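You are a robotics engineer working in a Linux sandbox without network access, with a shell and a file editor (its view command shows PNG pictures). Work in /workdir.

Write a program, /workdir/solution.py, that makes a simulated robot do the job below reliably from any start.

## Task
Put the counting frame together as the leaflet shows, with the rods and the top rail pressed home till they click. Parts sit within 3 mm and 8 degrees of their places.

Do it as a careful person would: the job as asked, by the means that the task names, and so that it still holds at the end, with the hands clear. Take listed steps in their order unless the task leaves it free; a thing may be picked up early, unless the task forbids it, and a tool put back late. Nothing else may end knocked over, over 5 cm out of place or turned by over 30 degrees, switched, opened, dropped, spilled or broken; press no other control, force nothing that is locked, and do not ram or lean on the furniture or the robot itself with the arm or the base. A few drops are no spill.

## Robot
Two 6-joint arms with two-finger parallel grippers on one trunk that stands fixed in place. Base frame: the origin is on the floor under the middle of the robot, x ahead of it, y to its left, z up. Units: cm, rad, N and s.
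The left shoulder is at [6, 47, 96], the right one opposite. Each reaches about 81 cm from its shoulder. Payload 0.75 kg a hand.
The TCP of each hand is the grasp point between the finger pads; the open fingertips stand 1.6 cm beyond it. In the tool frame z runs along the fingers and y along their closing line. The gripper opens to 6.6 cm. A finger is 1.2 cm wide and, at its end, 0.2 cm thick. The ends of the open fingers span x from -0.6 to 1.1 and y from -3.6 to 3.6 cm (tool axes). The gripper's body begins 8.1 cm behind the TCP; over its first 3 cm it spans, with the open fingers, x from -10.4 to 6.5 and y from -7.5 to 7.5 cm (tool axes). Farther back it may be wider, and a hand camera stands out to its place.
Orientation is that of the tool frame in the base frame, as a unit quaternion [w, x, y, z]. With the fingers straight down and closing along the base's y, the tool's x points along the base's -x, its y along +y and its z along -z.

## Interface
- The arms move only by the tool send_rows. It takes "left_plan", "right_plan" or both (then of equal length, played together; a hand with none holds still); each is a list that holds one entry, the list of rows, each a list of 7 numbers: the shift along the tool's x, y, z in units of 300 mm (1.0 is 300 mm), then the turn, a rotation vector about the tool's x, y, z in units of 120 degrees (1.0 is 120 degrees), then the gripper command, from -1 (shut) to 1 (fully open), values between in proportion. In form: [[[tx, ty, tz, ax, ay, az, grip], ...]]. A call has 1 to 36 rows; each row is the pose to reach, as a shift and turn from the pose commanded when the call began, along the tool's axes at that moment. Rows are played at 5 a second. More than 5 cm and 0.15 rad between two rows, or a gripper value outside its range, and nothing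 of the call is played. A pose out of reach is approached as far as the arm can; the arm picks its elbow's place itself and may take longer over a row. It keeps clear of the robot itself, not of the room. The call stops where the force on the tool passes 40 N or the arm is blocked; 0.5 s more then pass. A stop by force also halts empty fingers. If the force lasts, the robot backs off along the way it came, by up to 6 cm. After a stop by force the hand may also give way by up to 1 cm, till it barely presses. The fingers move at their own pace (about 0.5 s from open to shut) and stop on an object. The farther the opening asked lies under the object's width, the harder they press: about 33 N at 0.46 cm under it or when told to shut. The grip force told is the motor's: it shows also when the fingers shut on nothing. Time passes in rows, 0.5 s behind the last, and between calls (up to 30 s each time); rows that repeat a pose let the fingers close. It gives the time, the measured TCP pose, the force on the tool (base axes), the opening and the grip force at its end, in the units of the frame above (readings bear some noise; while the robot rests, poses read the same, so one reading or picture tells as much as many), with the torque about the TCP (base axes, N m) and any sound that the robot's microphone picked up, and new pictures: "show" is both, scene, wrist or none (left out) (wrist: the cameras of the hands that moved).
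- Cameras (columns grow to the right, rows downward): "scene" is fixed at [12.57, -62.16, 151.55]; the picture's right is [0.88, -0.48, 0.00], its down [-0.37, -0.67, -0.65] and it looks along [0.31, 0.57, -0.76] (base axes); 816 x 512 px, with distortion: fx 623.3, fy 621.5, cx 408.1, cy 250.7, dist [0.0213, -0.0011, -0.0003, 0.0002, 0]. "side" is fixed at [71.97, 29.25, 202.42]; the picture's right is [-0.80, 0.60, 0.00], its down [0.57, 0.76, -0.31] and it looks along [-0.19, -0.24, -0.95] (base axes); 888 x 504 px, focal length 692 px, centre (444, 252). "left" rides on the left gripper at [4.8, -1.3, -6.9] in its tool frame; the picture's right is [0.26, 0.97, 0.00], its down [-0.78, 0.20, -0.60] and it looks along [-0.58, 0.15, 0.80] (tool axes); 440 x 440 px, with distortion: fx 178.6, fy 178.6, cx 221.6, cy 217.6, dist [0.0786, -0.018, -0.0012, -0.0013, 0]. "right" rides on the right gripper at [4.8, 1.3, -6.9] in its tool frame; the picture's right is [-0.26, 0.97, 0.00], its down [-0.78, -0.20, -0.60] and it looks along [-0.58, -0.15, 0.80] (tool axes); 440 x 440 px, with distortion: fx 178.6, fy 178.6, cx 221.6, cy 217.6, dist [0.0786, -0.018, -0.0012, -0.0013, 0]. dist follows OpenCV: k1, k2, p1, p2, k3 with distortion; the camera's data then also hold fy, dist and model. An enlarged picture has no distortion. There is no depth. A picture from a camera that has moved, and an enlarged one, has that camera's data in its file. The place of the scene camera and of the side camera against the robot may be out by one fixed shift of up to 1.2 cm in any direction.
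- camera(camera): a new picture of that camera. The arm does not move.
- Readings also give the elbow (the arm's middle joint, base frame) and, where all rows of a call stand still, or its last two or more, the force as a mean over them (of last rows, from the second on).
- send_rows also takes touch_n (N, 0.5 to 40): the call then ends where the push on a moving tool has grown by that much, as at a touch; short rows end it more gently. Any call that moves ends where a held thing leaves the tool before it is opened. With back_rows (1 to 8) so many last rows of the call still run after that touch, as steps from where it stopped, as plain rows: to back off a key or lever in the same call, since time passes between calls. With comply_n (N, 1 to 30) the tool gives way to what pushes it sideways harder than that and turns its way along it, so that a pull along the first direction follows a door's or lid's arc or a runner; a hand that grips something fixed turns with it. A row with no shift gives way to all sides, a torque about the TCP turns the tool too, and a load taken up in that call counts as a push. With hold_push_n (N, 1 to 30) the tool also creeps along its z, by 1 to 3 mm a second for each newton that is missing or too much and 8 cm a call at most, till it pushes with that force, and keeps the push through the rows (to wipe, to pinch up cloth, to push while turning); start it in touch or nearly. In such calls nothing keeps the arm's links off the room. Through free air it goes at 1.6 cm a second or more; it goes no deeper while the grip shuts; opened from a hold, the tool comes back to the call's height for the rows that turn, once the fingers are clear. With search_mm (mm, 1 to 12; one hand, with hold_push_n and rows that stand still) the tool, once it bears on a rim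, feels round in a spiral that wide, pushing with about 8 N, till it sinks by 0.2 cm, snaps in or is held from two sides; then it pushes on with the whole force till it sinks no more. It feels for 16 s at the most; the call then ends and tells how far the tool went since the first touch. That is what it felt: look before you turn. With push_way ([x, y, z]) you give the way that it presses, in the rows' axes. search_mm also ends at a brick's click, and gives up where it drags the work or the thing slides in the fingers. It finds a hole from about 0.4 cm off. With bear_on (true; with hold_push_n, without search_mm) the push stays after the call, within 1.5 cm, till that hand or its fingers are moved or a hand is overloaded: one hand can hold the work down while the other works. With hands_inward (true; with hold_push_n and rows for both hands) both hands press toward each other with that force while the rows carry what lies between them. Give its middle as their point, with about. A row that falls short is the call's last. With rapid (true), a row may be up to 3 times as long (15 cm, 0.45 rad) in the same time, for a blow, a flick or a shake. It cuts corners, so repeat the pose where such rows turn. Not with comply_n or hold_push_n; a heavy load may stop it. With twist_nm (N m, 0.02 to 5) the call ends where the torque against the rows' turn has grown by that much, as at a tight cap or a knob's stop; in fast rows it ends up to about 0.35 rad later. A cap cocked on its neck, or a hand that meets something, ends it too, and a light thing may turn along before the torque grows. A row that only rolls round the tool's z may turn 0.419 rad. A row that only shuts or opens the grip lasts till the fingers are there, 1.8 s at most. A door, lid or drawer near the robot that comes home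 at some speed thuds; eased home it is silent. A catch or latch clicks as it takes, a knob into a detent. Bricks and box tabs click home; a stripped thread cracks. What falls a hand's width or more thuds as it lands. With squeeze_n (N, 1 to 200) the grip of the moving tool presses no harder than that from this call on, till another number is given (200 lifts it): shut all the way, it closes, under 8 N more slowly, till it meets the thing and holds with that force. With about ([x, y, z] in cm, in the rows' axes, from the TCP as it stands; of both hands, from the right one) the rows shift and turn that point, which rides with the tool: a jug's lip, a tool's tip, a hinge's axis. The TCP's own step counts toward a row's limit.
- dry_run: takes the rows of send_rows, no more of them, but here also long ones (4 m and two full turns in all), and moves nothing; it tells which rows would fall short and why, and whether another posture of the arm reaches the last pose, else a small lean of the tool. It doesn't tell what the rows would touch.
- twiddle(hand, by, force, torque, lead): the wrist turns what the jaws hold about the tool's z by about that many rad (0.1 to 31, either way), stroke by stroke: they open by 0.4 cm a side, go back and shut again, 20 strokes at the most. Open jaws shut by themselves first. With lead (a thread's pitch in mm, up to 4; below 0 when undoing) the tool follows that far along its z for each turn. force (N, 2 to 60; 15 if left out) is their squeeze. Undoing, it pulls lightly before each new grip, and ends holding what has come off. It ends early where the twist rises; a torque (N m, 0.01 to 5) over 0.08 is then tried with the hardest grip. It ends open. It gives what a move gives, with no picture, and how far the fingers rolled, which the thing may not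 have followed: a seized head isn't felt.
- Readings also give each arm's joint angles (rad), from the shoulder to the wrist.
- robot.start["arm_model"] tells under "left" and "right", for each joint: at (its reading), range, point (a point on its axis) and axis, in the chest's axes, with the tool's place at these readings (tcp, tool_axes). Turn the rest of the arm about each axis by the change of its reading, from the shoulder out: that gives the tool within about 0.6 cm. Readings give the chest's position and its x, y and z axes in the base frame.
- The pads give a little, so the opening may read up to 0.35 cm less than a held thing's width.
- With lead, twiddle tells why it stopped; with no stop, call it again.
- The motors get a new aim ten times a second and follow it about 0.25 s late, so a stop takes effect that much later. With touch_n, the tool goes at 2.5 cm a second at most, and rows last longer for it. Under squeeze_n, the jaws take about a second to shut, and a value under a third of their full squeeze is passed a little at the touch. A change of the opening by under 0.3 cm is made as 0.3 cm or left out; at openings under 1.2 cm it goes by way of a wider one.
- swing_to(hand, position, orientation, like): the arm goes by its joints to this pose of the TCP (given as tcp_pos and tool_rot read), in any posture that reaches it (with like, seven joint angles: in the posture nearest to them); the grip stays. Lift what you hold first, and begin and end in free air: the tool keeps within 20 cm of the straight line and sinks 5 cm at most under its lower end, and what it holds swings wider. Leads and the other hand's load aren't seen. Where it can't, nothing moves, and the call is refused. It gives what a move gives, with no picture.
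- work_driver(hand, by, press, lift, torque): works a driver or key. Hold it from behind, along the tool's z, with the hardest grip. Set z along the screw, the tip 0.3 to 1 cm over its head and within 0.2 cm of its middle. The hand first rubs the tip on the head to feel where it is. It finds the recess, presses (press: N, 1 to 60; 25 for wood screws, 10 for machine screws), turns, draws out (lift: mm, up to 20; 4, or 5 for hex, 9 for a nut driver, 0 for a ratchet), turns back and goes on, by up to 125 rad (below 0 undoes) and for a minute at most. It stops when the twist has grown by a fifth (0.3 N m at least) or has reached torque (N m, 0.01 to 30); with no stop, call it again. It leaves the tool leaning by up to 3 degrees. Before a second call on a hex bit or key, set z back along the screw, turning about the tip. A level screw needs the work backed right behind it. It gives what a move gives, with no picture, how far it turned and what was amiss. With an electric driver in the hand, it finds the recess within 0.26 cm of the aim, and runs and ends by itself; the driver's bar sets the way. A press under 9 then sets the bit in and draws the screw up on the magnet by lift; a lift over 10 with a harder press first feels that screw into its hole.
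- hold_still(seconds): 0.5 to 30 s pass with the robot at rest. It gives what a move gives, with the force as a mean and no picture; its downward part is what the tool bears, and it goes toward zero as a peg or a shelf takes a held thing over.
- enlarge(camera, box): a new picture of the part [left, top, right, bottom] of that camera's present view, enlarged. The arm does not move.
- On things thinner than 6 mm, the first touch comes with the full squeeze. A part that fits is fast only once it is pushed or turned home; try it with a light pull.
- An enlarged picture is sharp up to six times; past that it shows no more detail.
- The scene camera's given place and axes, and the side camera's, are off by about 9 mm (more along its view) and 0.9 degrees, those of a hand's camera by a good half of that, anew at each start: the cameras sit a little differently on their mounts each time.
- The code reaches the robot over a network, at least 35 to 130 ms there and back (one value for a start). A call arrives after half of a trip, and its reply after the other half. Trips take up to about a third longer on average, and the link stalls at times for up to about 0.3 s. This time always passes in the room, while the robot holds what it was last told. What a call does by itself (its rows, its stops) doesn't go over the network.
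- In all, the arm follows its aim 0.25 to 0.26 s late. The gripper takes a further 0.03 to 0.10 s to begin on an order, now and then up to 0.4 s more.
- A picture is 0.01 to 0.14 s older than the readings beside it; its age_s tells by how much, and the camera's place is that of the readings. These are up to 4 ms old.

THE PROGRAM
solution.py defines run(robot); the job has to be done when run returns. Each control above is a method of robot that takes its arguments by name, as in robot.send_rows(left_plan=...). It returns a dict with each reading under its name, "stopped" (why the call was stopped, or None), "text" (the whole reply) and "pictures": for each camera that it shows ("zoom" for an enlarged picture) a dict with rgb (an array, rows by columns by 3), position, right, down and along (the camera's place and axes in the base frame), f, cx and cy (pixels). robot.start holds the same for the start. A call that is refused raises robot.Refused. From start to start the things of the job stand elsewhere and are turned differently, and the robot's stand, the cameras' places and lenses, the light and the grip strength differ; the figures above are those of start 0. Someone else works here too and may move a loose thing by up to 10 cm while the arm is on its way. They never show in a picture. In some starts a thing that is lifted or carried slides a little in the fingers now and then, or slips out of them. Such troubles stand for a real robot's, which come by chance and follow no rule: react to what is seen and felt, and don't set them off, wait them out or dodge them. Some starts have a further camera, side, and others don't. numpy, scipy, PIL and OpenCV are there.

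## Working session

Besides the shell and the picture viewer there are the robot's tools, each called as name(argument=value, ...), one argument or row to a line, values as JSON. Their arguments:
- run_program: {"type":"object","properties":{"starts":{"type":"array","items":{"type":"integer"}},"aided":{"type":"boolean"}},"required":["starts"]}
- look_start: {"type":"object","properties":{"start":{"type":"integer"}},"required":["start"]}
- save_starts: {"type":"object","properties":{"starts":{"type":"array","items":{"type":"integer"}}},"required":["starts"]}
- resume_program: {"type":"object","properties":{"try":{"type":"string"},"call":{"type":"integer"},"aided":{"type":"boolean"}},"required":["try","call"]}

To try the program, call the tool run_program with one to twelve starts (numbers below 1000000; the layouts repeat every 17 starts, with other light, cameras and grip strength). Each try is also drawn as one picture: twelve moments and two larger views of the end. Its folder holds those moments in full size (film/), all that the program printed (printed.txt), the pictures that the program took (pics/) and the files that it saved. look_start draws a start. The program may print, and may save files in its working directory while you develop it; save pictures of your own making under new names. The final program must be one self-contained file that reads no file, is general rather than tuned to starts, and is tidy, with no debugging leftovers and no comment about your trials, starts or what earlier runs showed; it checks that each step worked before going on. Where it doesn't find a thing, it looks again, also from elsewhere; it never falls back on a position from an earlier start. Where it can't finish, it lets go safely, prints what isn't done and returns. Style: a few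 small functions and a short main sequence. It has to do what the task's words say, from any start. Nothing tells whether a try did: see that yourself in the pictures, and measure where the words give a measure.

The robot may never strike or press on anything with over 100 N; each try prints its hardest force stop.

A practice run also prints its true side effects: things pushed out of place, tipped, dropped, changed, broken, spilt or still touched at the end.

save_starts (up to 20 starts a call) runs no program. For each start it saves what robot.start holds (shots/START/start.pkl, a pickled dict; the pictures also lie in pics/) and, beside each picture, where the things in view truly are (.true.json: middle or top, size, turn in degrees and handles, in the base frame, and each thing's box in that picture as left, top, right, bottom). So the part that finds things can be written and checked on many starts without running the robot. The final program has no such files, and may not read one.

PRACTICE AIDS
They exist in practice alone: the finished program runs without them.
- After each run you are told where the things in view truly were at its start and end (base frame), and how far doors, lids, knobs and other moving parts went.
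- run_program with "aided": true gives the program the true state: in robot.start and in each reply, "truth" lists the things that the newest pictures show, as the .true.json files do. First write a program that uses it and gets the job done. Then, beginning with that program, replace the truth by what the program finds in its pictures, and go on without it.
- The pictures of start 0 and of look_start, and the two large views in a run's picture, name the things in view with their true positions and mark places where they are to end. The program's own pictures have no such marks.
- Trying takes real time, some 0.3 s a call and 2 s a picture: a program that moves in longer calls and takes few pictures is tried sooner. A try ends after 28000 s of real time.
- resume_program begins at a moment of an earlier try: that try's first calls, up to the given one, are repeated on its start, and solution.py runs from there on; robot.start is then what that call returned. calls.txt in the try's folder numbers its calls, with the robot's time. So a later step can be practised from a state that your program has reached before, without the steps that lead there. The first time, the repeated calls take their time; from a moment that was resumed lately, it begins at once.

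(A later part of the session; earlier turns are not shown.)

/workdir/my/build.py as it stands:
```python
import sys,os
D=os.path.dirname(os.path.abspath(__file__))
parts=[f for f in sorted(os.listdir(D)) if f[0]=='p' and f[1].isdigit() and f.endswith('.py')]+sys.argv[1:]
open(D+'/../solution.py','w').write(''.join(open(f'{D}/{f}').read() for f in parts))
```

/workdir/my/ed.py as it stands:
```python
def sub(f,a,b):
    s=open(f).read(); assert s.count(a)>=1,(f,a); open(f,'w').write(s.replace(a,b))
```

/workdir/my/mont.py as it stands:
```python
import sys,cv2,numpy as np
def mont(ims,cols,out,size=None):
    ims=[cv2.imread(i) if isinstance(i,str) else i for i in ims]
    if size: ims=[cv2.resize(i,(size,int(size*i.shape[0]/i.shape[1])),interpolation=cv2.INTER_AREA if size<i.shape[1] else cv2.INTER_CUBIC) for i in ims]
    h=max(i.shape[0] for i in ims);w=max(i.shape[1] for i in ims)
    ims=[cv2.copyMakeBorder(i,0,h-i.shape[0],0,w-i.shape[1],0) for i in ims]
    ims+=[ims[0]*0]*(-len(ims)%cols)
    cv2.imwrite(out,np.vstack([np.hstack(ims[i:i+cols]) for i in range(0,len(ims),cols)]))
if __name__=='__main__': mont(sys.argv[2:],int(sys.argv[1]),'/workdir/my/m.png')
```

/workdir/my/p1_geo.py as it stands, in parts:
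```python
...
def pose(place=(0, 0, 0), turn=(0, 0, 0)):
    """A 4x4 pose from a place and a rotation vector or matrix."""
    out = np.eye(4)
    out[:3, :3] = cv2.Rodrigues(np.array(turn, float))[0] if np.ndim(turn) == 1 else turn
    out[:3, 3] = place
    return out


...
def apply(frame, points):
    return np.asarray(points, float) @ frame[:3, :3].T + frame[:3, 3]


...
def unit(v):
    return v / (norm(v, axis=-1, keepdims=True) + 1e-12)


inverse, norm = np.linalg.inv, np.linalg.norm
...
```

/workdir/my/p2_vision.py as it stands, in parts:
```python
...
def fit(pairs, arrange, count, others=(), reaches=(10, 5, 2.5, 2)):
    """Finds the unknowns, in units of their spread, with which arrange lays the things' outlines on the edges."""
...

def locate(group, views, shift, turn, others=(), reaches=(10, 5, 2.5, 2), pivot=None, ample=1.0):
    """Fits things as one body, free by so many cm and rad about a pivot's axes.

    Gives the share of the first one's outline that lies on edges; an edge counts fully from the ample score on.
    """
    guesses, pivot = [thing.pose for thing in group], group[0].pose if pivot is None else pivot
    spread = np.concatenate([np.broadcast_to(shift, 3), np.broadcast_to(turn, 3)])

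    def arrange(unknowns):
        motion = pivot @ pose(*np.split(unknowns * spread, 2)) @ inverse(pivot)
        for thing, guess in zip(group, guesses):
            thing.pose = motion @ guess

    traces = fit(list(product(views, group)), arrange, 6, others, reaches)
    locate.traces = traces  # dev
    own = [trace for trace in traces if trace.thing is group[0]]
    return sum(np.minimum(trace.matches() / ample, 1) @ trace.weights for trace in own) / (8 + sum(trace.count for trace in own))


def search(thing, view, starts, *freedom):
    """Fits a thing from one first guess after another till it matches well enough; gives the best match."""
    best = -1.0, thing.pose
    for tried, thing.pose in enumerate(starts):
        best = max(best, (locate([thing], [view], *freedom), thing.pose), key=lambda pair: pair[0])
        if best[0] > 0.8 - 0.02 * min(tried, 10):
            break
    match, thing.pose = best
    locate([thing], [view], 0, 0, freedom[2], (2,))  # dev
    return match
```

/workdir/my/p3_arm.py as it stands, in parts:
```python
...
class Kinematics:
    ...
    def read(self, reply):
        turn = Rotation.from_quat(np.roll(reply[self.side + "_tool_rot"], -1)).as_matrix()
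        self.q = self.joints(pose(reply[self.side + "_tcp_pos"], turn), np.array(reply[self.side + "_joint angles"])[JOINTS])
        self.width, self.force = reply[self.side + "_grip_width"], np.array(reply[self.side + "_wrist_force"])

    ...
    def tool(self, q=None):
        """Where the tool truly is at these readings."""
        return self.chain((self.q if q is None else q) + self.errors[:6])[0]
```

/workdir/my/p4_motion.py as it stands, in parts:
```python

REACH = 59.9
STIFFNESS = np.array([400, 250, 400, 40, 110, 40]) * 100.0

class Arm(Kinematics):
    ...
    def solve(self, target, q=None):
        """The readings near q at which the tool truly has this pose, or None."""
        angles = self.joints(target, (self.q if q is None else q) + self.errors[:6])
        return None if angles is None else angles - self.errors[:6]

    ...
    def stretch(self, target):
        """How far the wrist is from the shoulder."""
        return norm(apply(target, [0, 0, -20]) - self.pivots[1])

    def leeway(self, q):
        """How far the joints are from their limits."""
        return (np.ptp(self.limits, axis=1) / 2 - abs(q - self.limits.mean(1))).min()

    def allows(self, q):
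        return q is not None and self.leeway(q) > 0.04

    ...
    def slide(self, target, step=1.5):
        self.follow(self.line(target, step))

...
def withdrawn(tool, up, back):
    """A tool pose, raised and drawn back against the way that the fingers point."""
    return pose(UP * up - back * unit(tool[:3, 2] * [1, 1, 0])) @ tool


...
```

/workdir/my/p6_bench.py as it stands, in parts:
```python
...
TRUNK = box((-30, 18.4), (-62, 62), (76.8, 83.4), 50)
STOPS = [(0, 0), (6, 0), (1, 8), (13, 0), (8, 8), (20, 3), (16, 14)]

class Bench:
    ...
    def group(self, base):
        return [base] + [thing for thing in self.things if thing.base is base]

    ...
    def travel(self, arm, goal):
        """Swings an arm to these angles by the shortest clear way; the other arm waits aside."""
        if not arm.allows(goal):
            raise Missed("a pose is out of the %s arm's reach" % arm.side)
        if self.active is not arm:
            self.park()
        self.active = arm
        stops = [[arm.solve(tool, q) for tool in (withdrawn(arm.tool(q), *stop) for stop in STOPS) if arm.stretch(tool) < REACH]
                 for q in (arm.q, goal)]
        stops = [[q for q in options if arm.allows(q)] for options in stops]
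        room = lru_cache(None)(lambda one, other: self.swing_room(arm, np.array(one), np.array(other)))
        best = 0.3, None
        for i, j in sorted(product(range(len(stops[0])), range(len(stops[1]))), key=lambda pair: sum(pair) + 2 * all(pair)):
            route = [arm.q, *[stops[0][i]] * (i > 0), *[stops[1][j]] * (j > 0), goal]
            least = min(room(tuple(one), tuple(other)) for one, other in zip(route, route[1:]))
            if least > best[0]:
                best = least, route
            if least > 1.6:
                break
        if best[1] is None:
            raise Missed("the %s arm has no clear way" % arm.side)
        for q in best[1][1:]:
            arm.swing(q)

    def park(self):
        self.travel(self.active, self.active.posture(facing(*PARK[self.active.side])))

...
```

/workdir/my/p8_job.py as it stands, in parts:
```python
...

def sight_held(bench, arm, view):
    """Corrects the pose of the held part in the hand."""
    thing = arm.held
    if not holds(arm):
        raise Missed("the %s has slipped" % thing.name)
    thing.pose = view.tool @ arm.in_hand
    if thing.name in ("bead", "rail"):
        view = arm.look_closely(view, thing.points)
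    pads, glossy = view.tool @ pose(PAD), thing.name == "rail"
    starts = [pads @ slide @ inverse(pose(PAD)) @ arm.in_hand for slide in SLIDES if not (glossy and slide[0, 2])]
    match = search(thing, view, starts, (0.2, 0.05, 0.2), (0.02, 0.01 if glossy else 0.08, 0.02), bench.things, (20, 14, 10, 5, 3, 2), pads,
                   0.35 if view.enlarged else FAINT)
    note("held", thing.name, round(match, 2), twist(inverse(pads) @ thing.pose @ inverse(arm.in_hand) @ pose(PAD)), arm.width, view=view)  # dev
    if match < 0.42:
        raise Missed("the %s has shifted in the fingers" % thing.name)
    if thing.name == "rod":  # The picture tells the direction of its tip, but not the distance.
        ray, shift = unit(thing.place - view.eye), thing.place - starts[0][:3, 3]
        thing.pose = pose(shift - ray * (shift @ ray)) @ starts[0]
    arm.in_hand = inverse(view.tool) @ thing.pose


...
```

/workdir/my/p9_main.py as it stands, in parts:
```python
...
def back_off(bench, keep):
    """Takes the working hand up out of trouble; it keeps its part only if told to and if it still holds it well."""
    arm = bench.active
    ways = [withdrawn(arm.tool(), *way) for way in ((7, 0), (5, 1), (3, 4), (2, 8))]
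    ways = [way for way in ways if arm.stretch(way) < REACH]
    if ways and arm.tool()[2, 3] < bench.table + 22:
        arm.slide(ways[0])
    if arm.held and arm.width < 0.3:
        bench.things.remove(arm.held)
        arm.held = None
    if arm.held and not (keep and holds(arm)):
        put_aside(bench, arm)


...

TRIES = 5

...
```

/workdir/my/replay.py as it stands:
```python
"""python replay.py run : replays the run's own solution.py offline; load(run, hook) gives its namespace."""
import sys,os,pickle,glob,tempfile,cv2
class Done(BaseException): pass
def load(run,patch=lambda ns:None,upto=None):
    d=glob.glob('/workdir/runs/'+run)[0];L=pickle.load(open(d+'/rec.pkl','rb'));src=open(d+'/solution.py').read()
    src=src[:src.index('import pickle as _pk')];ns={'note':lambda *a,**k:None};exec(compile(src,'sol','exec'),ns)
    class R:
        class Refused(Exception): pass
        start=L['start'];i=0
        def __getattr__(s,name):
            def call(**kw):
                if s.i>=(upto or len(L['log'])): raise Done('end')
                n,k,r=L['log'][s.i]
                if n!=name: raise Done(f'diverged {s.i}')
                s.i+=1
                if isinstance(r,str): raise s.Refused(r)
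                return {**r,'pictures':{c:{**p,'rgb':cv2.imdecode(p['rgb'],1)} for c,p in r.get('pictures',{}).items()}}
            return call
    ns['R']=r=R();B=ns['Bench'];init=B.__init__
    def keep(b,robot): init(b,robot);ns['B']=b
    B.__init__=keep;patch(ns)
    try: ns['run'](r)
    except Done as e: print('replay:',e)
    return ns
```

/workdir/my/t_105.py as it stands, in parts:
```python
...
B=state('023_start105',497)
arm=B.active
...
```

View /workdir/my/m.png

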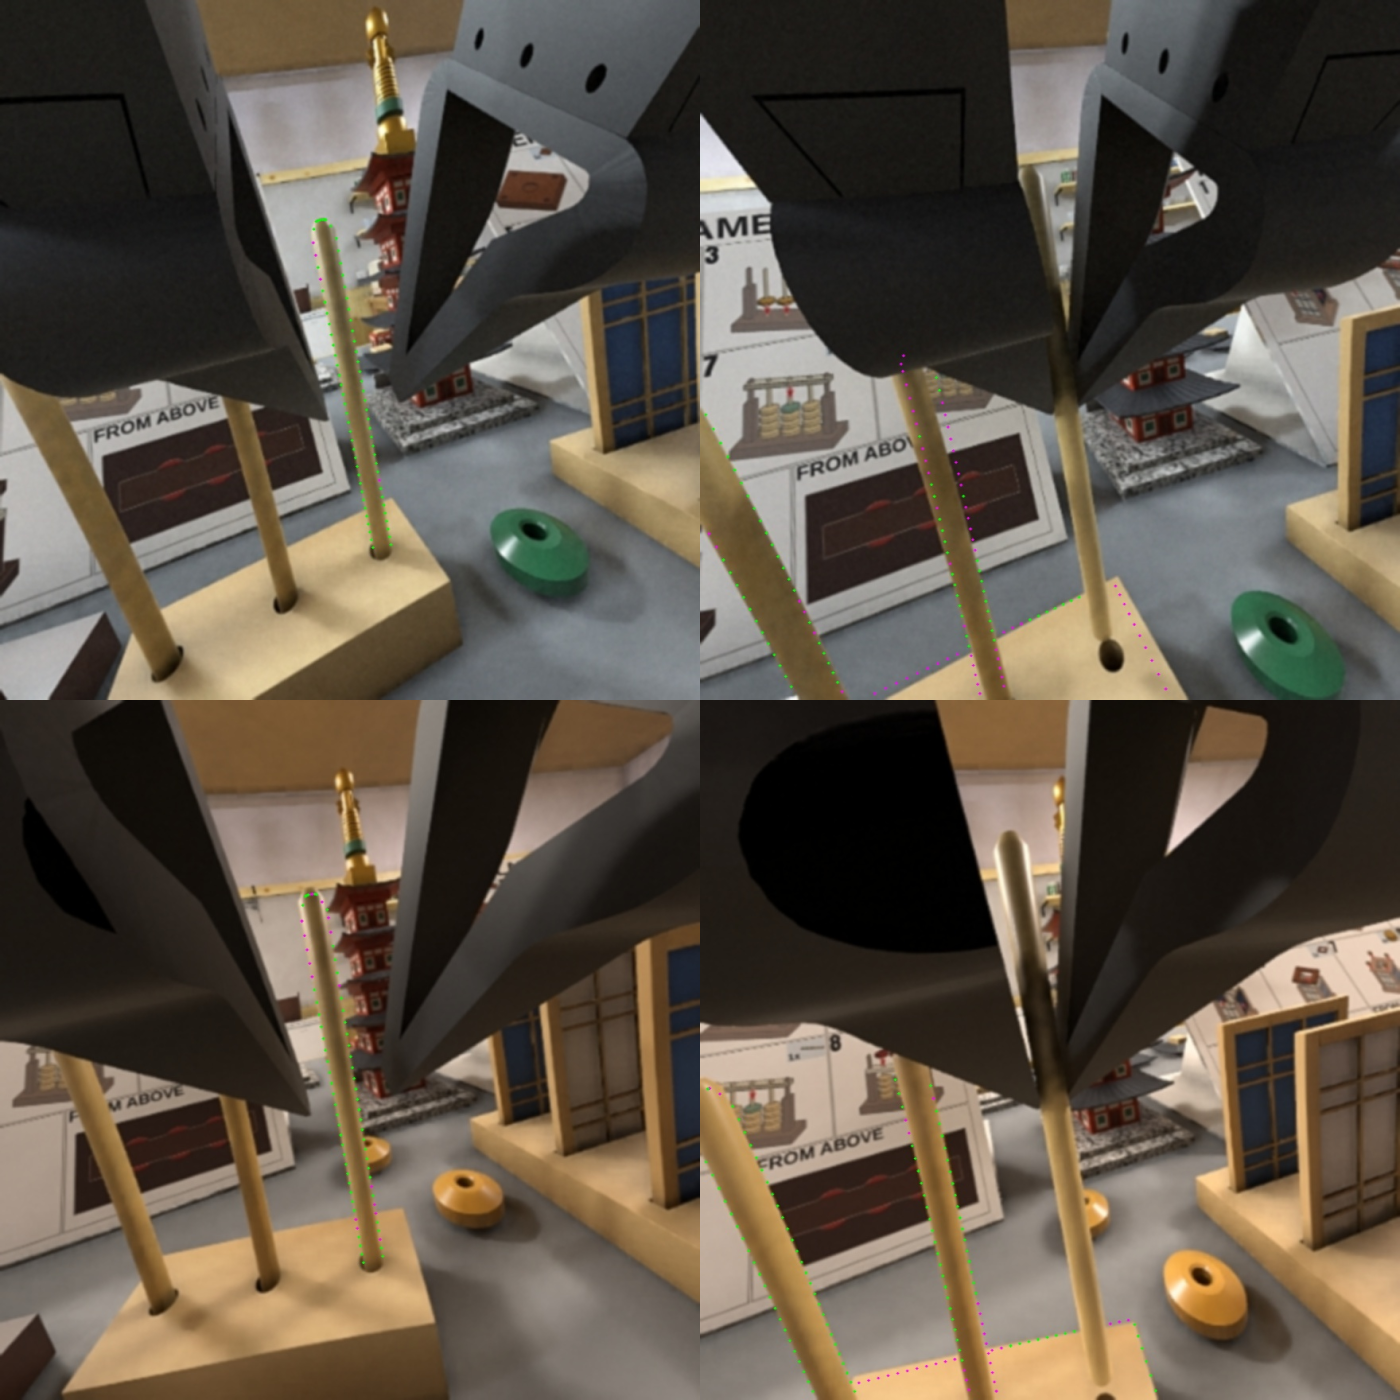

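```bash
cd /workdir/my; cat ed.py dev.py; cat > t_hang.py <<'E'
import sys,glob
from replay import *
import numpy as np
np.set_printoptions(precision=2,suppress=True,linewidth=200)
def patch(ns):
    pick,sh=ns['pick'],ns['sight_held'];st={}
    def p(bench,thing,*a):
        if thing.name!='rod': raise Done('rods over')
        st['h']=thing.base;return pick(bench,thing,*a)
    ns['pick']=p
    look=ns['Arm'].look
    def lk(arm):
        view=look(arm);h=st.get('h')
        if arm.held and h:
            st['h']=None;B=ns['B'];g=B.group(h);rest=h.pose;old=[t.pose for t in g];out=[]
            hp=arm.held.pose;arm.held.pose=view.tool@arm.in_hand
            for z,sh,tu in((0,(0.5,0.5,0.1),(0,0,0.05)),(3.5,(0.5,0.5,0.5),(0.05,0.05,0.05))):
                ns['move'](g,ns['raised'](rest,z))
                m=ns['locate'](g,[view],sh,tu,B.things,(24,16,8,4,2,2),ample=0.12)
                out.append('%.2f %s'%(m,ns['twist'](np.linalg.inv(rest)@h.pose)))
            for t,o in zip(g,old): t.pose=o
            arm.held.pose=hp
            print(run,ns['R'].i,*out,flush=True)
        return view
    ns['Arm'].look=lk
for run in sys.argv[1:]:
    load(run,patch)
E
(python t_hang.py 022_start16 023_start16 023_start104 023_start13 023_start14 > /tmp/h1.txt 2>&1 &  python t_hang.py 023_start105 023_start106 023_start110 023_start117 023_start118 > /tmp/h2.txt 2>&1; wait); grep -v replay /tmp/h1.txt /tmp/h2.txt -h
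```

```text
def sub(f,a,b):
    s=open(f).read(); assert s.count(a)>=1,(f,a); open(f,'w').write(s.replace(a,b))
import pickle,sys,os,time
D=os.path.dirname(os.path.abspath(__file__))
for f in sorted(os.listdir(D)):
    if f[0]=='p' and f[1].isdigit() and f.endswith('.py'): exec(compile(open(f'{D}/{f}').read(),f,'exec'))
np.set_printoptions(precision=3,suppress=True,linewidth=200)
from mont import mont
def draw(view,traces,S=2,crop=None):
    im=cv2.resize(view.rgb.clip(0,255).astype('u1')[...,::-1],None,fx=S,fy=S,interpolation=cv2.INTER_CUBIC)
    for t in traces:
        if t.view is not view or not t.count: continue
        ok=t.matches()>0.08
        for p,o in zip(t.project(t.points),ok):
            cv2.circle(im,tuple(int(v) for v in ((p+.5)*S-.5)*8),6,(0,255,0) if o else (255,0,255),-1,cv2.LINE_AA,3)
    return im
def oldviews(run,side,start=None,tags=None):
    L=pickle.load(open(f'{D}/../runs/{run}/log.pkl','rb'));arm=start or Kinematics(L['start'],side);V=[]
    for l in L['log']:
        r=l['r']
        if l.get('side')==side: arm.read(r)
        for c,p in r.get('pictures',{}).items():
            if (c==side or (c=='zoom' and l['tag']=='closezoom')) and (tags is None or l['tag'] in tags): V.append(View(p,arm));V[-1].tag=l['tag']
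    return arm,V
import json,glob
class Done(BaseException): pass
def unpack(r):
    r=dict(r)
    if 'pictures' in r: r['pictures']={c:{**p,'rgb':cv2.imdecode(p['rgb'],1)} for c,p in r['pictures'].items()}
    return r
class Replay:
    class Refused(Exception): pass
    def __init__(s,run):
        s.dir=glob.glob(f'{D}/../runs/{run}')[0];L=pickle.load(open(s.dir+'/rec.pkl','rb'));s.start,s.log,s.i=L['start'],L['log'],0
        s.n=int(s.dir.split('start')[-1].split('_')[0])
    def truth(s): return json.load(open(f'{D}/../shots/{s.n%17}/pics/000_side.true.json'))['things']
    def __getattr__(s,name):
        def call(**kw):
            if s.i>=len(s.log): raise Done('end')
            n,k,r=s.log[s.i]
            if n!=name: raise Done(f'diverged at {s.i}: {name} vs {n}')
            s.i+=1
            if isinstance(r,str): raise s.Refused(r)
            return unpack(r)
        return call
def allviews(run,upto=None):
    R=Replay(run);arms={s:Arm(R,s) for s in('left','right')};V=[]
    for i,(n,k,r) in enumerate(R.log[:upto]):
        if isinstance(r,str): continue
        for a in arms.values():
            if a.side+'_tcp_pos' in r: a.read(r)
        for c,p in unpack(r).get('pictures',{}).items():
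            z=c=='zoom';c=k['camera'] if z else c
            if c in arms: V.append(View(p,arms[c],z));V[-1].i=i
    return R,arms,V
def cached(n):
    R,arms,V=allviews(f'007_start{n}',31);C=pickle.load(open(f'/tmp/sc_{n}.pkl','rb'))
    for s,a in arms.items(): a.errors,a.white=C['err'][s],C['white'][s]
    for v in V: v.update()
    return R,arms,V,C['tz'],[part(a,c,b) for a,b,c in C['things']]
def note(*a,**k): pass
def calibrated(run):
    R,arms,V=allviews(run);C=pickle.load(open(R.dir+'/rec.pkl','rb')).get('cal')
    if not C:
        f=f'/tmp/cal_{run}.pkl'
        if not os.path.exists(f):
            b=Bench(Replay(run));b.survey();pickle.dump(dict(err={a.side:a.errors for a in b.arms},white={a.side:a.white for a in b.arms},table=b.table,things=[(t.name,t.colour,t.pose) for t in b.things]),open(f,'wb'))
        C=pickle.load(open(f,'rb'))
    for s,a in arms.items(): a.errors,a.white=C['err'][s],C['white'][s]
    for v in V: v.update()
    return R,arms,{v.i+1:v for v in V},C['table'],[part(a,c,b) for a,b,c in C['things']]
022_start16 42 0.42 [ 0.57 -0.02  0.07  0.    0.   -0.  ] 0.13 [ 0.4  -0.65  2.48 -0.04  0.02  0.06]
022_start16 85 0.75 [0.08 0.1  0.08 0.   0.   0.  ] 0.21 [ 0.68 -0.41  3.88 -0.04  0.01 -0.05]
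022_start16 124 0.12 [ 1.09 -1.1   0.04  0.    0.    0.01] 0.26 [ 0.03 -0.34  3.97  0.   -0.03  0.01]
023_start16 43 0.18 [ 0.71 -0.21 -0.04  0.    0.   -0.06] 0.19 [ 0.28  0.18  3.98  0.06  0.05 -0.04]
Trying again: the holder isn't where it was
023_start16 94 0.15 [-0.11  0.01 -0.23  0.    0.    0.11] 0.15 [ 0.09 -0.05  4.02 -0.12 -0.08  0.06]
023_start16 137 0.82 [0.03 0.11 0.01 0.   0.   0.  ] 0.29 [ 0.76 -0.43  3.53 -0.04 -0.03 -0.06]
023_start16 176 0.80 [-0.02  0.05 -0.    0.    0.    0.01] 0.48 [-1.06 -0.3   3.2   0.01 -0.05 -0.01]
023_start104 42 0.42 [ 0.18 -0.32  0.05  0.    0.    0.04] 0.11 [ 0.5  -0.84  2.01 -0.03 -0.03  0.09]
Trying again: the holder isn't where it was
023_start104 93 0.56 [ 0.38  0.09 -0.04  0.    0.   -0.02] 0.06 [ 0.58  0.06  4.85  0.   -0.01 -0.02]
023_start104 137 0.80 [ 0.46 -0.11  0.04  0.    0.    0.01] 0.19 [ 1.1  -0.75  4.28 -0.01 -0.03  0.05]
023_start104 180 0.60 [ 0.12 -0.    0.    0.    0.    0.  ] 0.13 [ 0.19  0.25  3.59 -0.01  0.    0.02]
023_start13 42 0.80 [-0.13 -0.12  0.02  0.    0.   -0.01] 0.16 [ 0.08  0.01  3.64  0.01 -0.01 -0.06]
023_start13 86 0.85 [-0.11 -0.2  -0.04  0.    0.   -0.01] 0.23 [ 0.01  0.09  4.15  0.01 -0.03 -0.01]
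023_start13 130 0.71 [ 0.18 -0.1  -0.01  0.    0.    0.01] 0.08 [ 0.07 -0.36  3.37  0.02 -0.01  0.  ]
023_start14 43 0.87 [ 0.06 -0.01 -0.01  0.    0.   -0.01] 0.24 [-0.2   0.05  3.24 -0.01 -0.01  0.  ]
023_start14 91 0.83 [ 0.12 -0.06 -0.08  0.    0.    0.  ] 0.26 [-0.23  0.38  2.09  0.02  0.04 -0.06]
023_start14 132 0.65 [ 0.    0.   -0.    0.    0.    0.01] 0.38 [-0.25  0.26  2.95  0.03  0.02 -0.02]
023_start105 42 0.74 [0.05 0.07 0.05 0.   0.   0.02] 0.28 [-0.12 -0.01  3.19 -0.02 -0.02  0.03]
023_start105 82 0.80 [0.15 0.06 0.05 0.   0.   0.  ] 0.55 [ 0.59 -0.43  1.75 -0.02 -0.   -0.02]
023_start105 127 0.80 [-0.03  0.03 -0.    0.    0.    0.  ] 0.60 [-0.78  0.52  2.88 -0.01 -0.02 -0.  ]
023_start106 42 0.77 [ 0.02 -0.09  0.05  0.    0.   -0.03] 0.17 [ 0.01 -0.14  3.96 -0.02  0.01 -0.07]
023_start106 85 0.81 [ 0.37 -0.23 -0.02  0.    0.   -0.01] 0.22 [ 0.31 -0.1   3.13 -0.03 -0.03  0.01]
023_start106 127 0.70 [ 0.33 -0.18 -0.    0.    0.   -0.  ] 0.16 [ 1.14 -0.24  2.65  0.01  0.02  0.05]
023_start110 42 0.78 [0.01 0.03 0.03 0.   0.   0.  ] 0.23 [-0.02 -0.18  2.61 -0.01 -0.    0.03]
023_start110 88 0.78 [ 0.08 -0.05 -0.01  0.    0.    0.  ] 0.31 [ 0.05  0.23  2.98  0.    0.01 -0.07]
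023_start110 127 0.81 [ 0.01 -0.13 -0.05  0.    0.   -0.02] 0.46 [-0.54  0.72  2.81 -0.01 -0.04 -0.03]
023_start117 42 0.79 [-0.09  0.03  0.11  0.    0.    0.01] 0.29 [ 0.05 -0.38  0.99 -0.02 -0.01  0.05]
023_start117 96 0.72 [ 0.07 -0.02 -0.06  0.    0.    0.01] 0.24 [-0.13 -0.16  2.22  0.03  0.05  0.05]
023_start117 141 0.78 [-0.04  0.06 -0.    0.    0.    0.01] 0.49 [-0.99  0.62  2.67 -0.01 -0.02  0.  ]
023_start118 42 0.48 [-0.23 -0.15 -0.07  0.    0.    0.04] 0.08 [-0.17 -0.59  3.01 -0.04 -0.02  0.09]
023_start118 84 0.82 [ 0.14 -0.05  0.09  0.    0.    0.01] 0.29 [ 0.7  -0.35  3.77 -0.03 -0.01 -0.08]
023_start118 127 0.81 [-0.04  0.   -0.    0.    0.    0.01] 0.42 [-1.3  -0.17  3.19 -0.01 -0.07 -0.02]
```

```bash
cd /workdir/my; grep -E "^\[(4[0-9]|12[0-6])\]" ../runs/022_start16/log.txt | head -20; grep -E "^\[(8[5-9]|9[0-6])\]" ../runs/023_start16/log.txt; grep -E "^\[(3[5-9]|4[0-3])\]" ../runs/023_start118/log.txt
```

```text
[42] held rod 0.78 [ 0.08  0.02  0.38 -0.01 -0.01  0.01] 0.62 v3
[42] carry 0.99
[45] held rod 0.83 [ 0.26 -0.09 -0.13 -0.   -0.03 -0.  ] 0.62 v4
[45] sight stand 0.89 [-0.2  -0.03  0.02] [0.35 0.36] v5
[46] come_down [-0.15  0.04 -0.18]
[47] come_down [-0.07 -0.04 -0.16]
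[48] come_down [-0.05 -0.05  0.06]
[49] held rod 0.81 [ 0.12 -0.06 -0.08 -0.01 -0.02  0.  ] 0.62 v6
[49] sight stand 0.87 [-0.01 -0.05 -0.01] [0.34 0.51] v7
[120] sight rod 0.88 [ 0.19 -0.02  0.07] v28
[121] at grasp [ 0.12  0.11  0.04  0.   -0.    0.  ]
[124] held rod 0.74 [ 0.08  0.05 -0.03  0.01 -0.04 -0.  ] 0.64 v29
[124] carry 0.69
[87] sight holder 0.86 [-0.25  0.12 -0.15] v10
[88] come_down [-0.05  0.19  0.06]
[89] sight rod 0.84 [ 0.07 -0.01  0.03] v11
[90] at grasp [-0.02  0.08 -0.04 -0.    0.    0.  ]
[94] sight holder 0.58 [0.1  0.3  0.06] v12
[94] held rod 0.8 [ 0.    0.03  0.25 -0.    0.    0.  ] 0.67 v13
[94] carry 1.0
[35] sight holder 0.84 [-0.44  0.12 -0.07] v1
[36] come_down [0.06 0.14 0.12]
[37] sight rod 0.62 [ 0.28 -0.16 -0.08] v2
[38] at grasp [ 0.11  0.03 -0.08 -0.01 -0.    0.  ]
[42] sight holder 0.48 [ 0.16 -0.21 -0.05] v3
[42] held rod 0.71 [-0.03 -0.02 -0.19 -0.    0.01  0.  ] 0.65 v4
[42] carry 1.0
```

```bash
cd /workdir/my; python - <<'E'
from mont import mont
R='/workdir/runs/'
mont([R+'022_start16/v/003.jpg',R+'022_start16/v/028.jpg',R+'022_start16/v/029.jpg',R+'023_start16/v/012.jpg',R+'023_start118/v/002.jpg',R+'023_start118/v/003.jpg'],3,'/workdir/my/m.png',520)
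E
```

```text
(no output)
```

View /workdir/my/m.png

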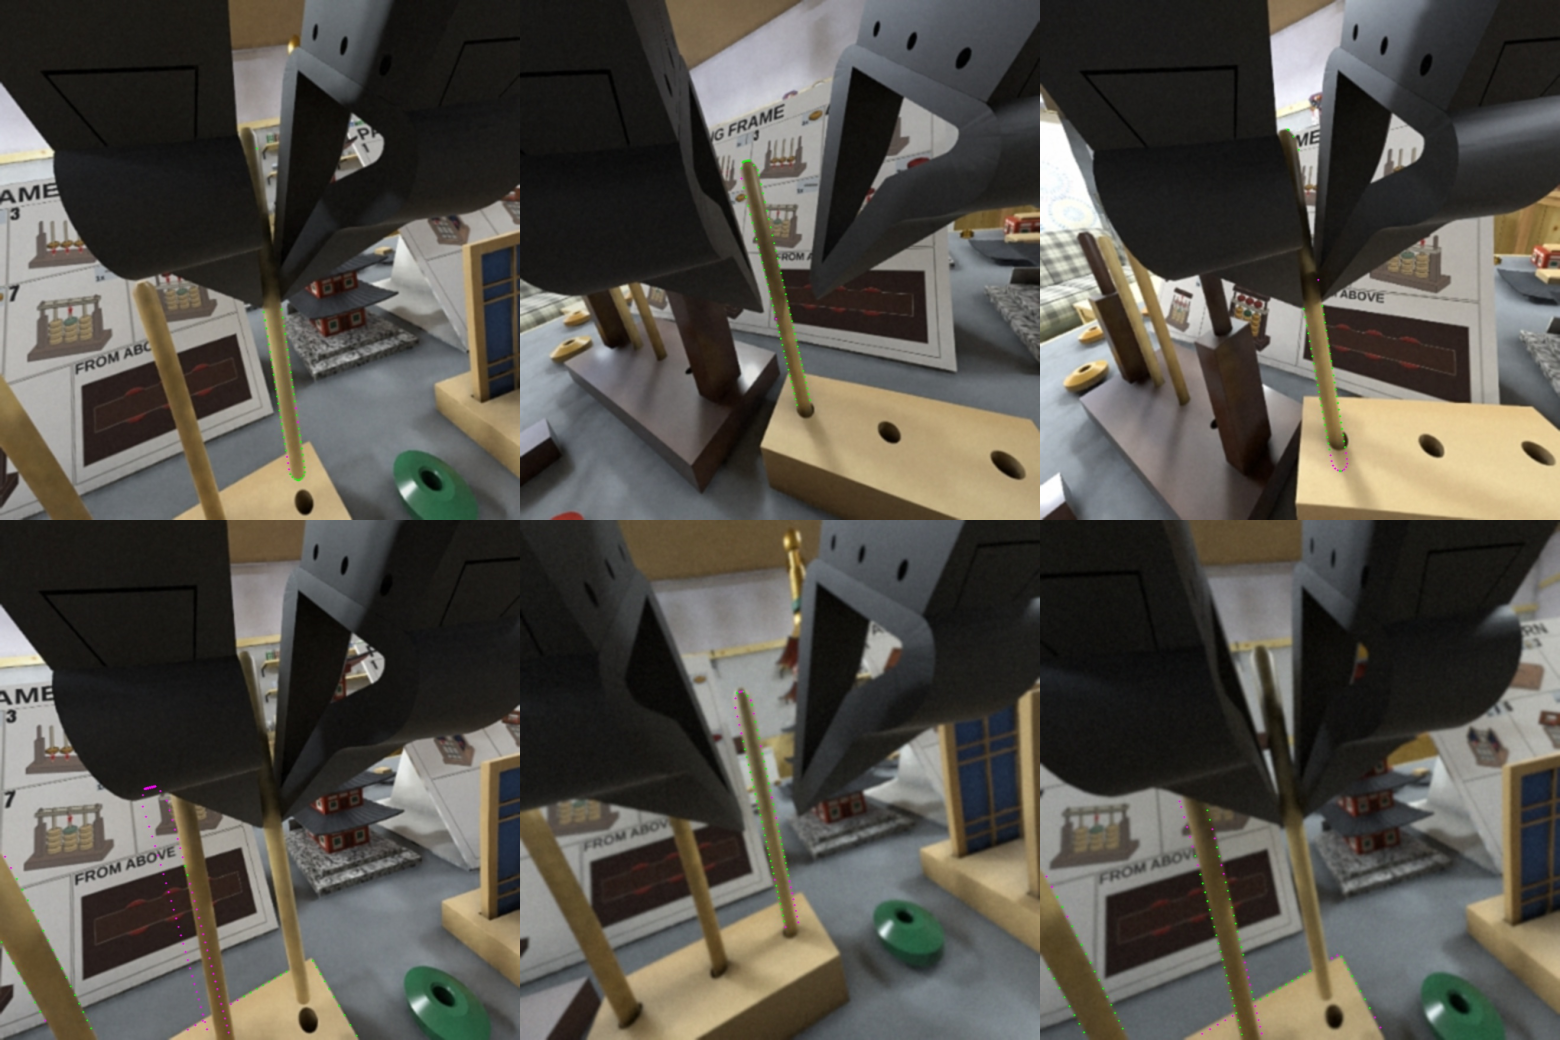

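```bash
cd /workdir/my; python - <<'E'
from ed import sub
sub('t_hang.py',"""            for z,sh,tu in((0,(0.5,0.5,0.1),(0,0,0.05)),(3.5,(0.5,0.5,0.5),(0.05,0.05,0.05))):
                ns['move'](g,ns['raised'](rest,z))
                m=ns['locate'](g,[view],sh,tu,B.things,(24,16,8,4,2,2),ample=0.12)
""","""            for zs,sh,tu in(((0,),(0.5,0.5,0.1),(0,0,0.05)),((3.8,3,2.2),(0.3,0.3,0.5),(0.05,0.08,0.08))):
                m=ns['search'](h,view,[ns['raised'](rest,z) for z in zs],sh,tu,B.things,(24,16,8,4,2,2),None,0.12)
""")
E
(python t_hang.py 022_start16 023_start16 023_start104 023_start13 023_start14 > /tmp/h1.txt 2>&1 &  python t_hang.py 023_start105 023_start106 023_start110 023_start117 023_start118 > /tmp/h2.txt 2>&1; wait); grep -v replay /tmp/h1.txt /tmp/h2.txt -h
```

```text
022_start16 42 0.71 [ 0.18 -0.07  0.    0.    0.   -0.01] 0.53 [ 0.86 -0.57  3.02  0.02 -0.02 -0.05]
022_start16 85 0.80 [ 0.    0.   -0.08  0.    0.    0.  ] 0.81 [-0.04  0.04  0.08 -0.04  0.08 -0.04]
022_start16 124 0.12 [ 1.09 -1.1   0.04  0.    0.    0.01] 0.28 [ 0.38  0.14  2.32 -0.02  0.01  0.22]
023_start16 43 0.76 [ 0.28 -0.01 -0.    0.    0.   -0.01] 0.46 [ 1.17 -0.51  2.99  0.02 -0.03 -0.03]
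Trying again: the holder isn't where it was
023_start16 94 0.75 [ 0.26 -0.19  0.    0.    0.    0.01] 0.74 [ 0.53  0.44  0.94 -0.01  0.    0.01]
023_start16 137 0.82 [ 0.02  0.07 -0.03  0.    0.   -0.  ] 0.32 [ 0.58 -0.22  3.66  0.05  0.04 -0.13]
023_start16 176 0.80 [-0.02  0.05 -0.    0.    0.    0.01] 0.48 [-0.89 -0.28  3.26  0.03 -0.13  0.03]
023_start104 42 0.78 [ 0.21 -0.41  0.01  0.    0.    0.01] 0.76 [ 0.33  0.43  1.3  -0.02  0.01  0.  ]
Trying again: the holder isn't where it was
023_start104 93 0.78 [ 0.39  0.01 -0.01  0.    0.    0.  ] 0.77 [ 0.68  0.35  0.55 -0.02 -0.    0.  ]
023_start104 137 0.80 [ 0.46 -0.13  0.    0.    0.    0.01] 0.79 [ 0.58  0.61  1.17 -0.03  0.01  0.  ]
023_start104 180 0.60 [ 0.12 -0.    0.    0.    0.    0.  ] 0.58 [-0.41  0.42  1.08 -0.02  0.01  0.01]
023_start13 42 0.83 [-0.08 -0.1   0.07  0.    0.   -0.01] 0.83 [-0.05 -0.06  0.13  0.01 -0.01 -0.  ]
023_start13 86 0.85 [-0.05 -0.18  0.    0.    0.   -0.01] 0.84 [ 0.06 -0.09  0.15  0.01 -0.01  0.  ]
023_start13 130 0.71 [ 0.18 -0.1  -0.01  0.    0.    0.01] 0.67 [ 0.43  0.09  0.49 -0.02 -0.06  0.03]
023_start14 43 0.87 [ 0.05 -0.03 -0.04  0.    0.   -0.01] 0.87 [ 0.02  0.01  0.01  0.01  0.01 -0.01]
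023_start14 91 0.83 [ 0.08 -0.05 -0.04  0.    0.   -0.  ] 0.81 [-0.16  0.2   0.35  0.02  0.06 -0.03]
023_start14 132 0.65 [ 0.    0.   -0.    0.    0.    0.01] 0.64 [-0.47  0.43  0.95 -0.02  0.01  0.01]
023_start105 42 0.82 [ 0.08 -0.   -0.01  0.    0.    0.01] 0.82 [ 0.03  0.06  0.08  0.    0.02 -0.  ]
023_start105 82 0.81 [ 0.13  0.   -0.01  0.    0.   -0.  ] 0.52 [ 0.57 -0.17  2.04  0.01  0.06 -0.06]
023_start105 127 0.80 [-0.03  0.03 -0.    0.    0.    0.  ] 0.62 [-0.59  0.1   2.33 -0.   -0.04  0.01]
023_start106 42 0.83 [-0.05 -0.13 -0.02  0.    0.   -0.02] 0.83 [-0.03 -0.09  0.01  0.01  0.   -0.02]
023_start106 85 0.79 [ 0.4  -0.22  0.01  0.    0.   -0.01] 0.80 [ 0.52 -0.1   0.21  0.   -0.02  0.  ]
023_start106 127 0.70 [ 0.33 -0.18 -0.    0.    0.   -0.  ] 0.69 [ 0.68  0.31  0.81 -0.01 -0.   -0.  ]
023_start110 42 0.86 [ 0.    0.01  0.02  0.    0.   -0.  ] 0.86 [-0.05  0.07  0.12  0.    0.02 -0.01]
023_start110 88 0.79 [ 0.04 -0.04  0.    0.    0.   -0.  ] 0.42 [ 0.22  0.22  2.98  0.01 -0.03 -0.04]
023_start110 127 0.81 [ 0.01 -0.13 -0.05  0.    0.   -0.02] 0.47 [-0.37  0.25  2.23 -0.01 -0.06 -0.01]
023_start117 42 0.79 [-0.11 -0.05  0.    0.    0.    0.  ] 0.49 [ 0.05  0.58  0.97 -0.02  0.01  0.01]
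023_start117 96 0.83 [-0.01 -0.04 -0.06  0.    0.   -0.  ] 0.83 [-0.17  0.15  0.23  0.    0.05 -0.03]
023_start117 141 0.78 [-0.04  0.06 -0.    0.    0.    0.01] 0.77 [-0.36  0.56  0.83 -0.02  0.    0.01]
023_start118 42 0.77 [-0.17 -0.18  0.01  0.    0.   -0.  ] 0.75 [ 0.11  0.54  1.05 -0.02 -0.01  0.  ]
023_start118 84 0.82 [ 0.14 -0.09  0.05  0.    0.    0.01] 0.81 [ 0.07 -0.01  0.29 -0.05  0.08 -0.04]
023_start118 127 0.81 [-0.04  0.   -0.    0.    0.    0.01] 0.40 [-1.04 -0.41  2.92  0.   -0.13  0.02]
```

```bash
cd /workdir/my; python - <<'E'
from ed import sub
sub('p2_vision.py',"""    traces = fit(list(product(views, group)), arrange, 6, others, reaches)
""","""    firm = [thing for thing in group if thing is group[0] or thing.seat is not None]
    traces = fit(list(product(views, firm)), arrange, 6, others, reaches)
""")
sub('p4_motion.py',"""    def leeway(self, q):""","""    def within_reach(self, target):
        \"\"\"A pose, drawn towards the shoulder as far as it takes to reach it.\"\"\"
        return pose(unit(self.pivots[1] - apply(target, WRIST)) * max(0, self.stretch(target) - REACH + 0.5)) @ target

    def leeway(self, q):""")
sub('p4_motion.py',"norm(apply(target, [0, 0, -20]) - self.pivots[1])","norm(apply(target, WRIST) - self.pivots[1])")
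sub('p4_motion.py',"REACH = 59.9\n","REACH, WRIST = 59.9, (0, 0, -20)\n")
sub('p6_bench.py',"""        stops = [[arm.solve(tool, q) for tool in (withdrawn(arm.tool(q), *stop) for stop in STOPS) if arm.stretch(tool) < REACH]
                 for q in (arm.q, goal)]
        stops = [[q for q in options if arm.allows(q)] for options in stops]
""","""        stops = [[q, *filter(arm.allows, (arm.solve(arm.within_reach(withdrawn(arm.tool(q), *stop)), q) for stop in STOPS))]
                 for q in (arm.q, goal)]
""")
sub('p6_bench.py',"STOPS = [(0, 0), (6, 0)","STOPS = [(6, 0)")
sub('p9_main.py',"""    arm = bench.active
    ways = [withdrawn(arm.tool(), *way) for way in ((7, 0), (5, 1), (3, 4), (2, 8))]
    ways = [way for way in ways if arm.stretch(way) < REACH]
    if ways and arm.tool()[2, 3] < bench.table + 22:
        arm.slide(ways[0])
""","""    arm = bench.active
    for up in (2.5, 4.5) if arm.tool()[2, 3] < bench.table + 22 else ():
        arm.slide(arm.within_reach(withdrawn(arm.tool(), up, 0)))
""")
sub('p9_main.py',"TRIES = 5","TRIES = 8")
E
cat > t_h2.py <<'E'
import sys,re
from replay import *
import numpy as np
np.set_printoptions(precision=2,suppress=True,linewidth=200)
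src=open('p2_vision.py').read();new=src[src.index('def locate'):src.index('def search')]
def patch(ns):
    exec(new,ns);pick=ns['pick']
    def p(bench,thing,*a):
        if thing.name!='rod': raise Done('rods over')
        return pick(bench,thing,*a)
    ns['pick']=p
    def note(*a,**k):
        if a[0]=='sight' and a[1] in('holder','rod'): out.append('%s %.2f/%.1f'%(a[1][0],a[2],np.linalg.norm(a[3])))
    ns['note']=note
for run in sys.argv[1:]:
    out=[];load(run,patch);print(run,*out)
E
(python t_h2.py 023_start16 023_start104 023_start13 023_start14 > /tmp/h1.txt 2>&1 &  python t_h2.py 023_start105 023_start106 023_start110 023_start117 023_start118 > /tmp/h2.txt 2>&1; wait); grep -v replay /tmp/h1.txt /tmp/h2.txt -h
cat >> t_105.py <<'E'
arm.swing=lambda q:print('swing',q,arm.tool(q)[:3,3])
B.park()
E
python t_105.py | tail -3
```

```text
023_start16 h 0.89/0.2 r 0.85/0.1 h 0.77/0.3
023_start104 h 0.92/0.6 r 0.73/0.1 h 0.78/0.4
023_start13 h 0.85/0.2 r 0.79/0.4 h 0.83/0.2 r 0.78/0.1 h 0.86/0.1
023_start14 h 0.92/0.2 r 0.86/0.1 h 0.87/0.1 r 0.86/0.0 h 0.86/0.0 r 0.88/0.1 h 0.84/0.1 r 0.84/0.0 h 0.89/0.0 r 0.89/0.2 h 0.65/0.0 r 0.82/0.1
023_start105 h 0.88/0.0 r 0.83/0.0 h 0.82/0.1 r 0.87/0.1 h 0.81/0.1 r 0.85/0.1 h 0.80/0.1 r 0.79/0.0 h 0.85/0.0 r 0.88/0.1 h 0.80/0.0 r 0.81/0.1
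023_start106 h 0.83/0.5 r 0.72/0.1 h 0.83/0.1 r 0.88/0.2 h 0.82/0.1 r 0.82/0.2 h 0.81/0.5 r 0.83/0.0 h 0.84/0.2 r 0.83/0.4 h 0.70/0.4 r 0.82/0.1
023_start110 h 0.91/0.1 r 0.85/0.2 h 0.86/0.1 r 0.75/0.1 h 0.85/0.0 r 0.85/0.2 h 0.79/0.1 r 0.81/0.1 h 0.90/0.0 r 0.81/0.1 h 0.81/0.1
023_start117 h 0.82/0.1 r 0.75/0.1 h 0.79/0.1 r 0.84/0.2 h 0.89/0.0 r 0.87/0.1 h 0.83/0.0 r 0.89/0.3 h 0.91/0.1 r 0.87/0.1 h 0.79/0.1 r 0.86/0.1
023_start118 h 0.84/0.5 r 0.62/0.3 h 0.76/0.3
bead red [54.945 13.565 73.967]
bead red [61.375  9.787 73.967]
swing [ 0.303 -0.629  2.087 -0.008  1.718  0.294] [ 22. -42. 107.]
```

```bash
cd /workdir/my; python build.py rec.py
cat summ.py
```

```text
import sys,glob,re
for d in sorted(glob.glob('/workdir/runs/'+sys.argv[1]+'*'),key=lambda d:int(re.findall(r'start(\d+)',d)[0])):
    L=open(d+'/log.txt').read().split('\n');out=[];name=''
    for i,l in enumerate(L):
        w=l.split()
        if len(w)<2: continue
        if w[1]=='lowered': name=w[2]
        if w[1]=='BLOCKED': out.append(w[0]+'B:'+name)
        if w[1] in('MISSED','STOP','REFUSED') or 'Error' in l: out.append('\n    '+l[:150])
        if w[1:3]==['plan','press']: pass
    sn=[next((x.split()[2] for x in L[i:i+2] if ' press ' in x),'-') for i,l in enumerate(L) if 'snap' in l]
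    last=[l for l in L if 'INSPECT' in l][-1:] 
    print(d.split('/')[-1],'snaps',','.join(sn),'presses',sum('plan press' in l for l in L),'relays',sum('RELAY' in l for l in L),*last,*out)
```

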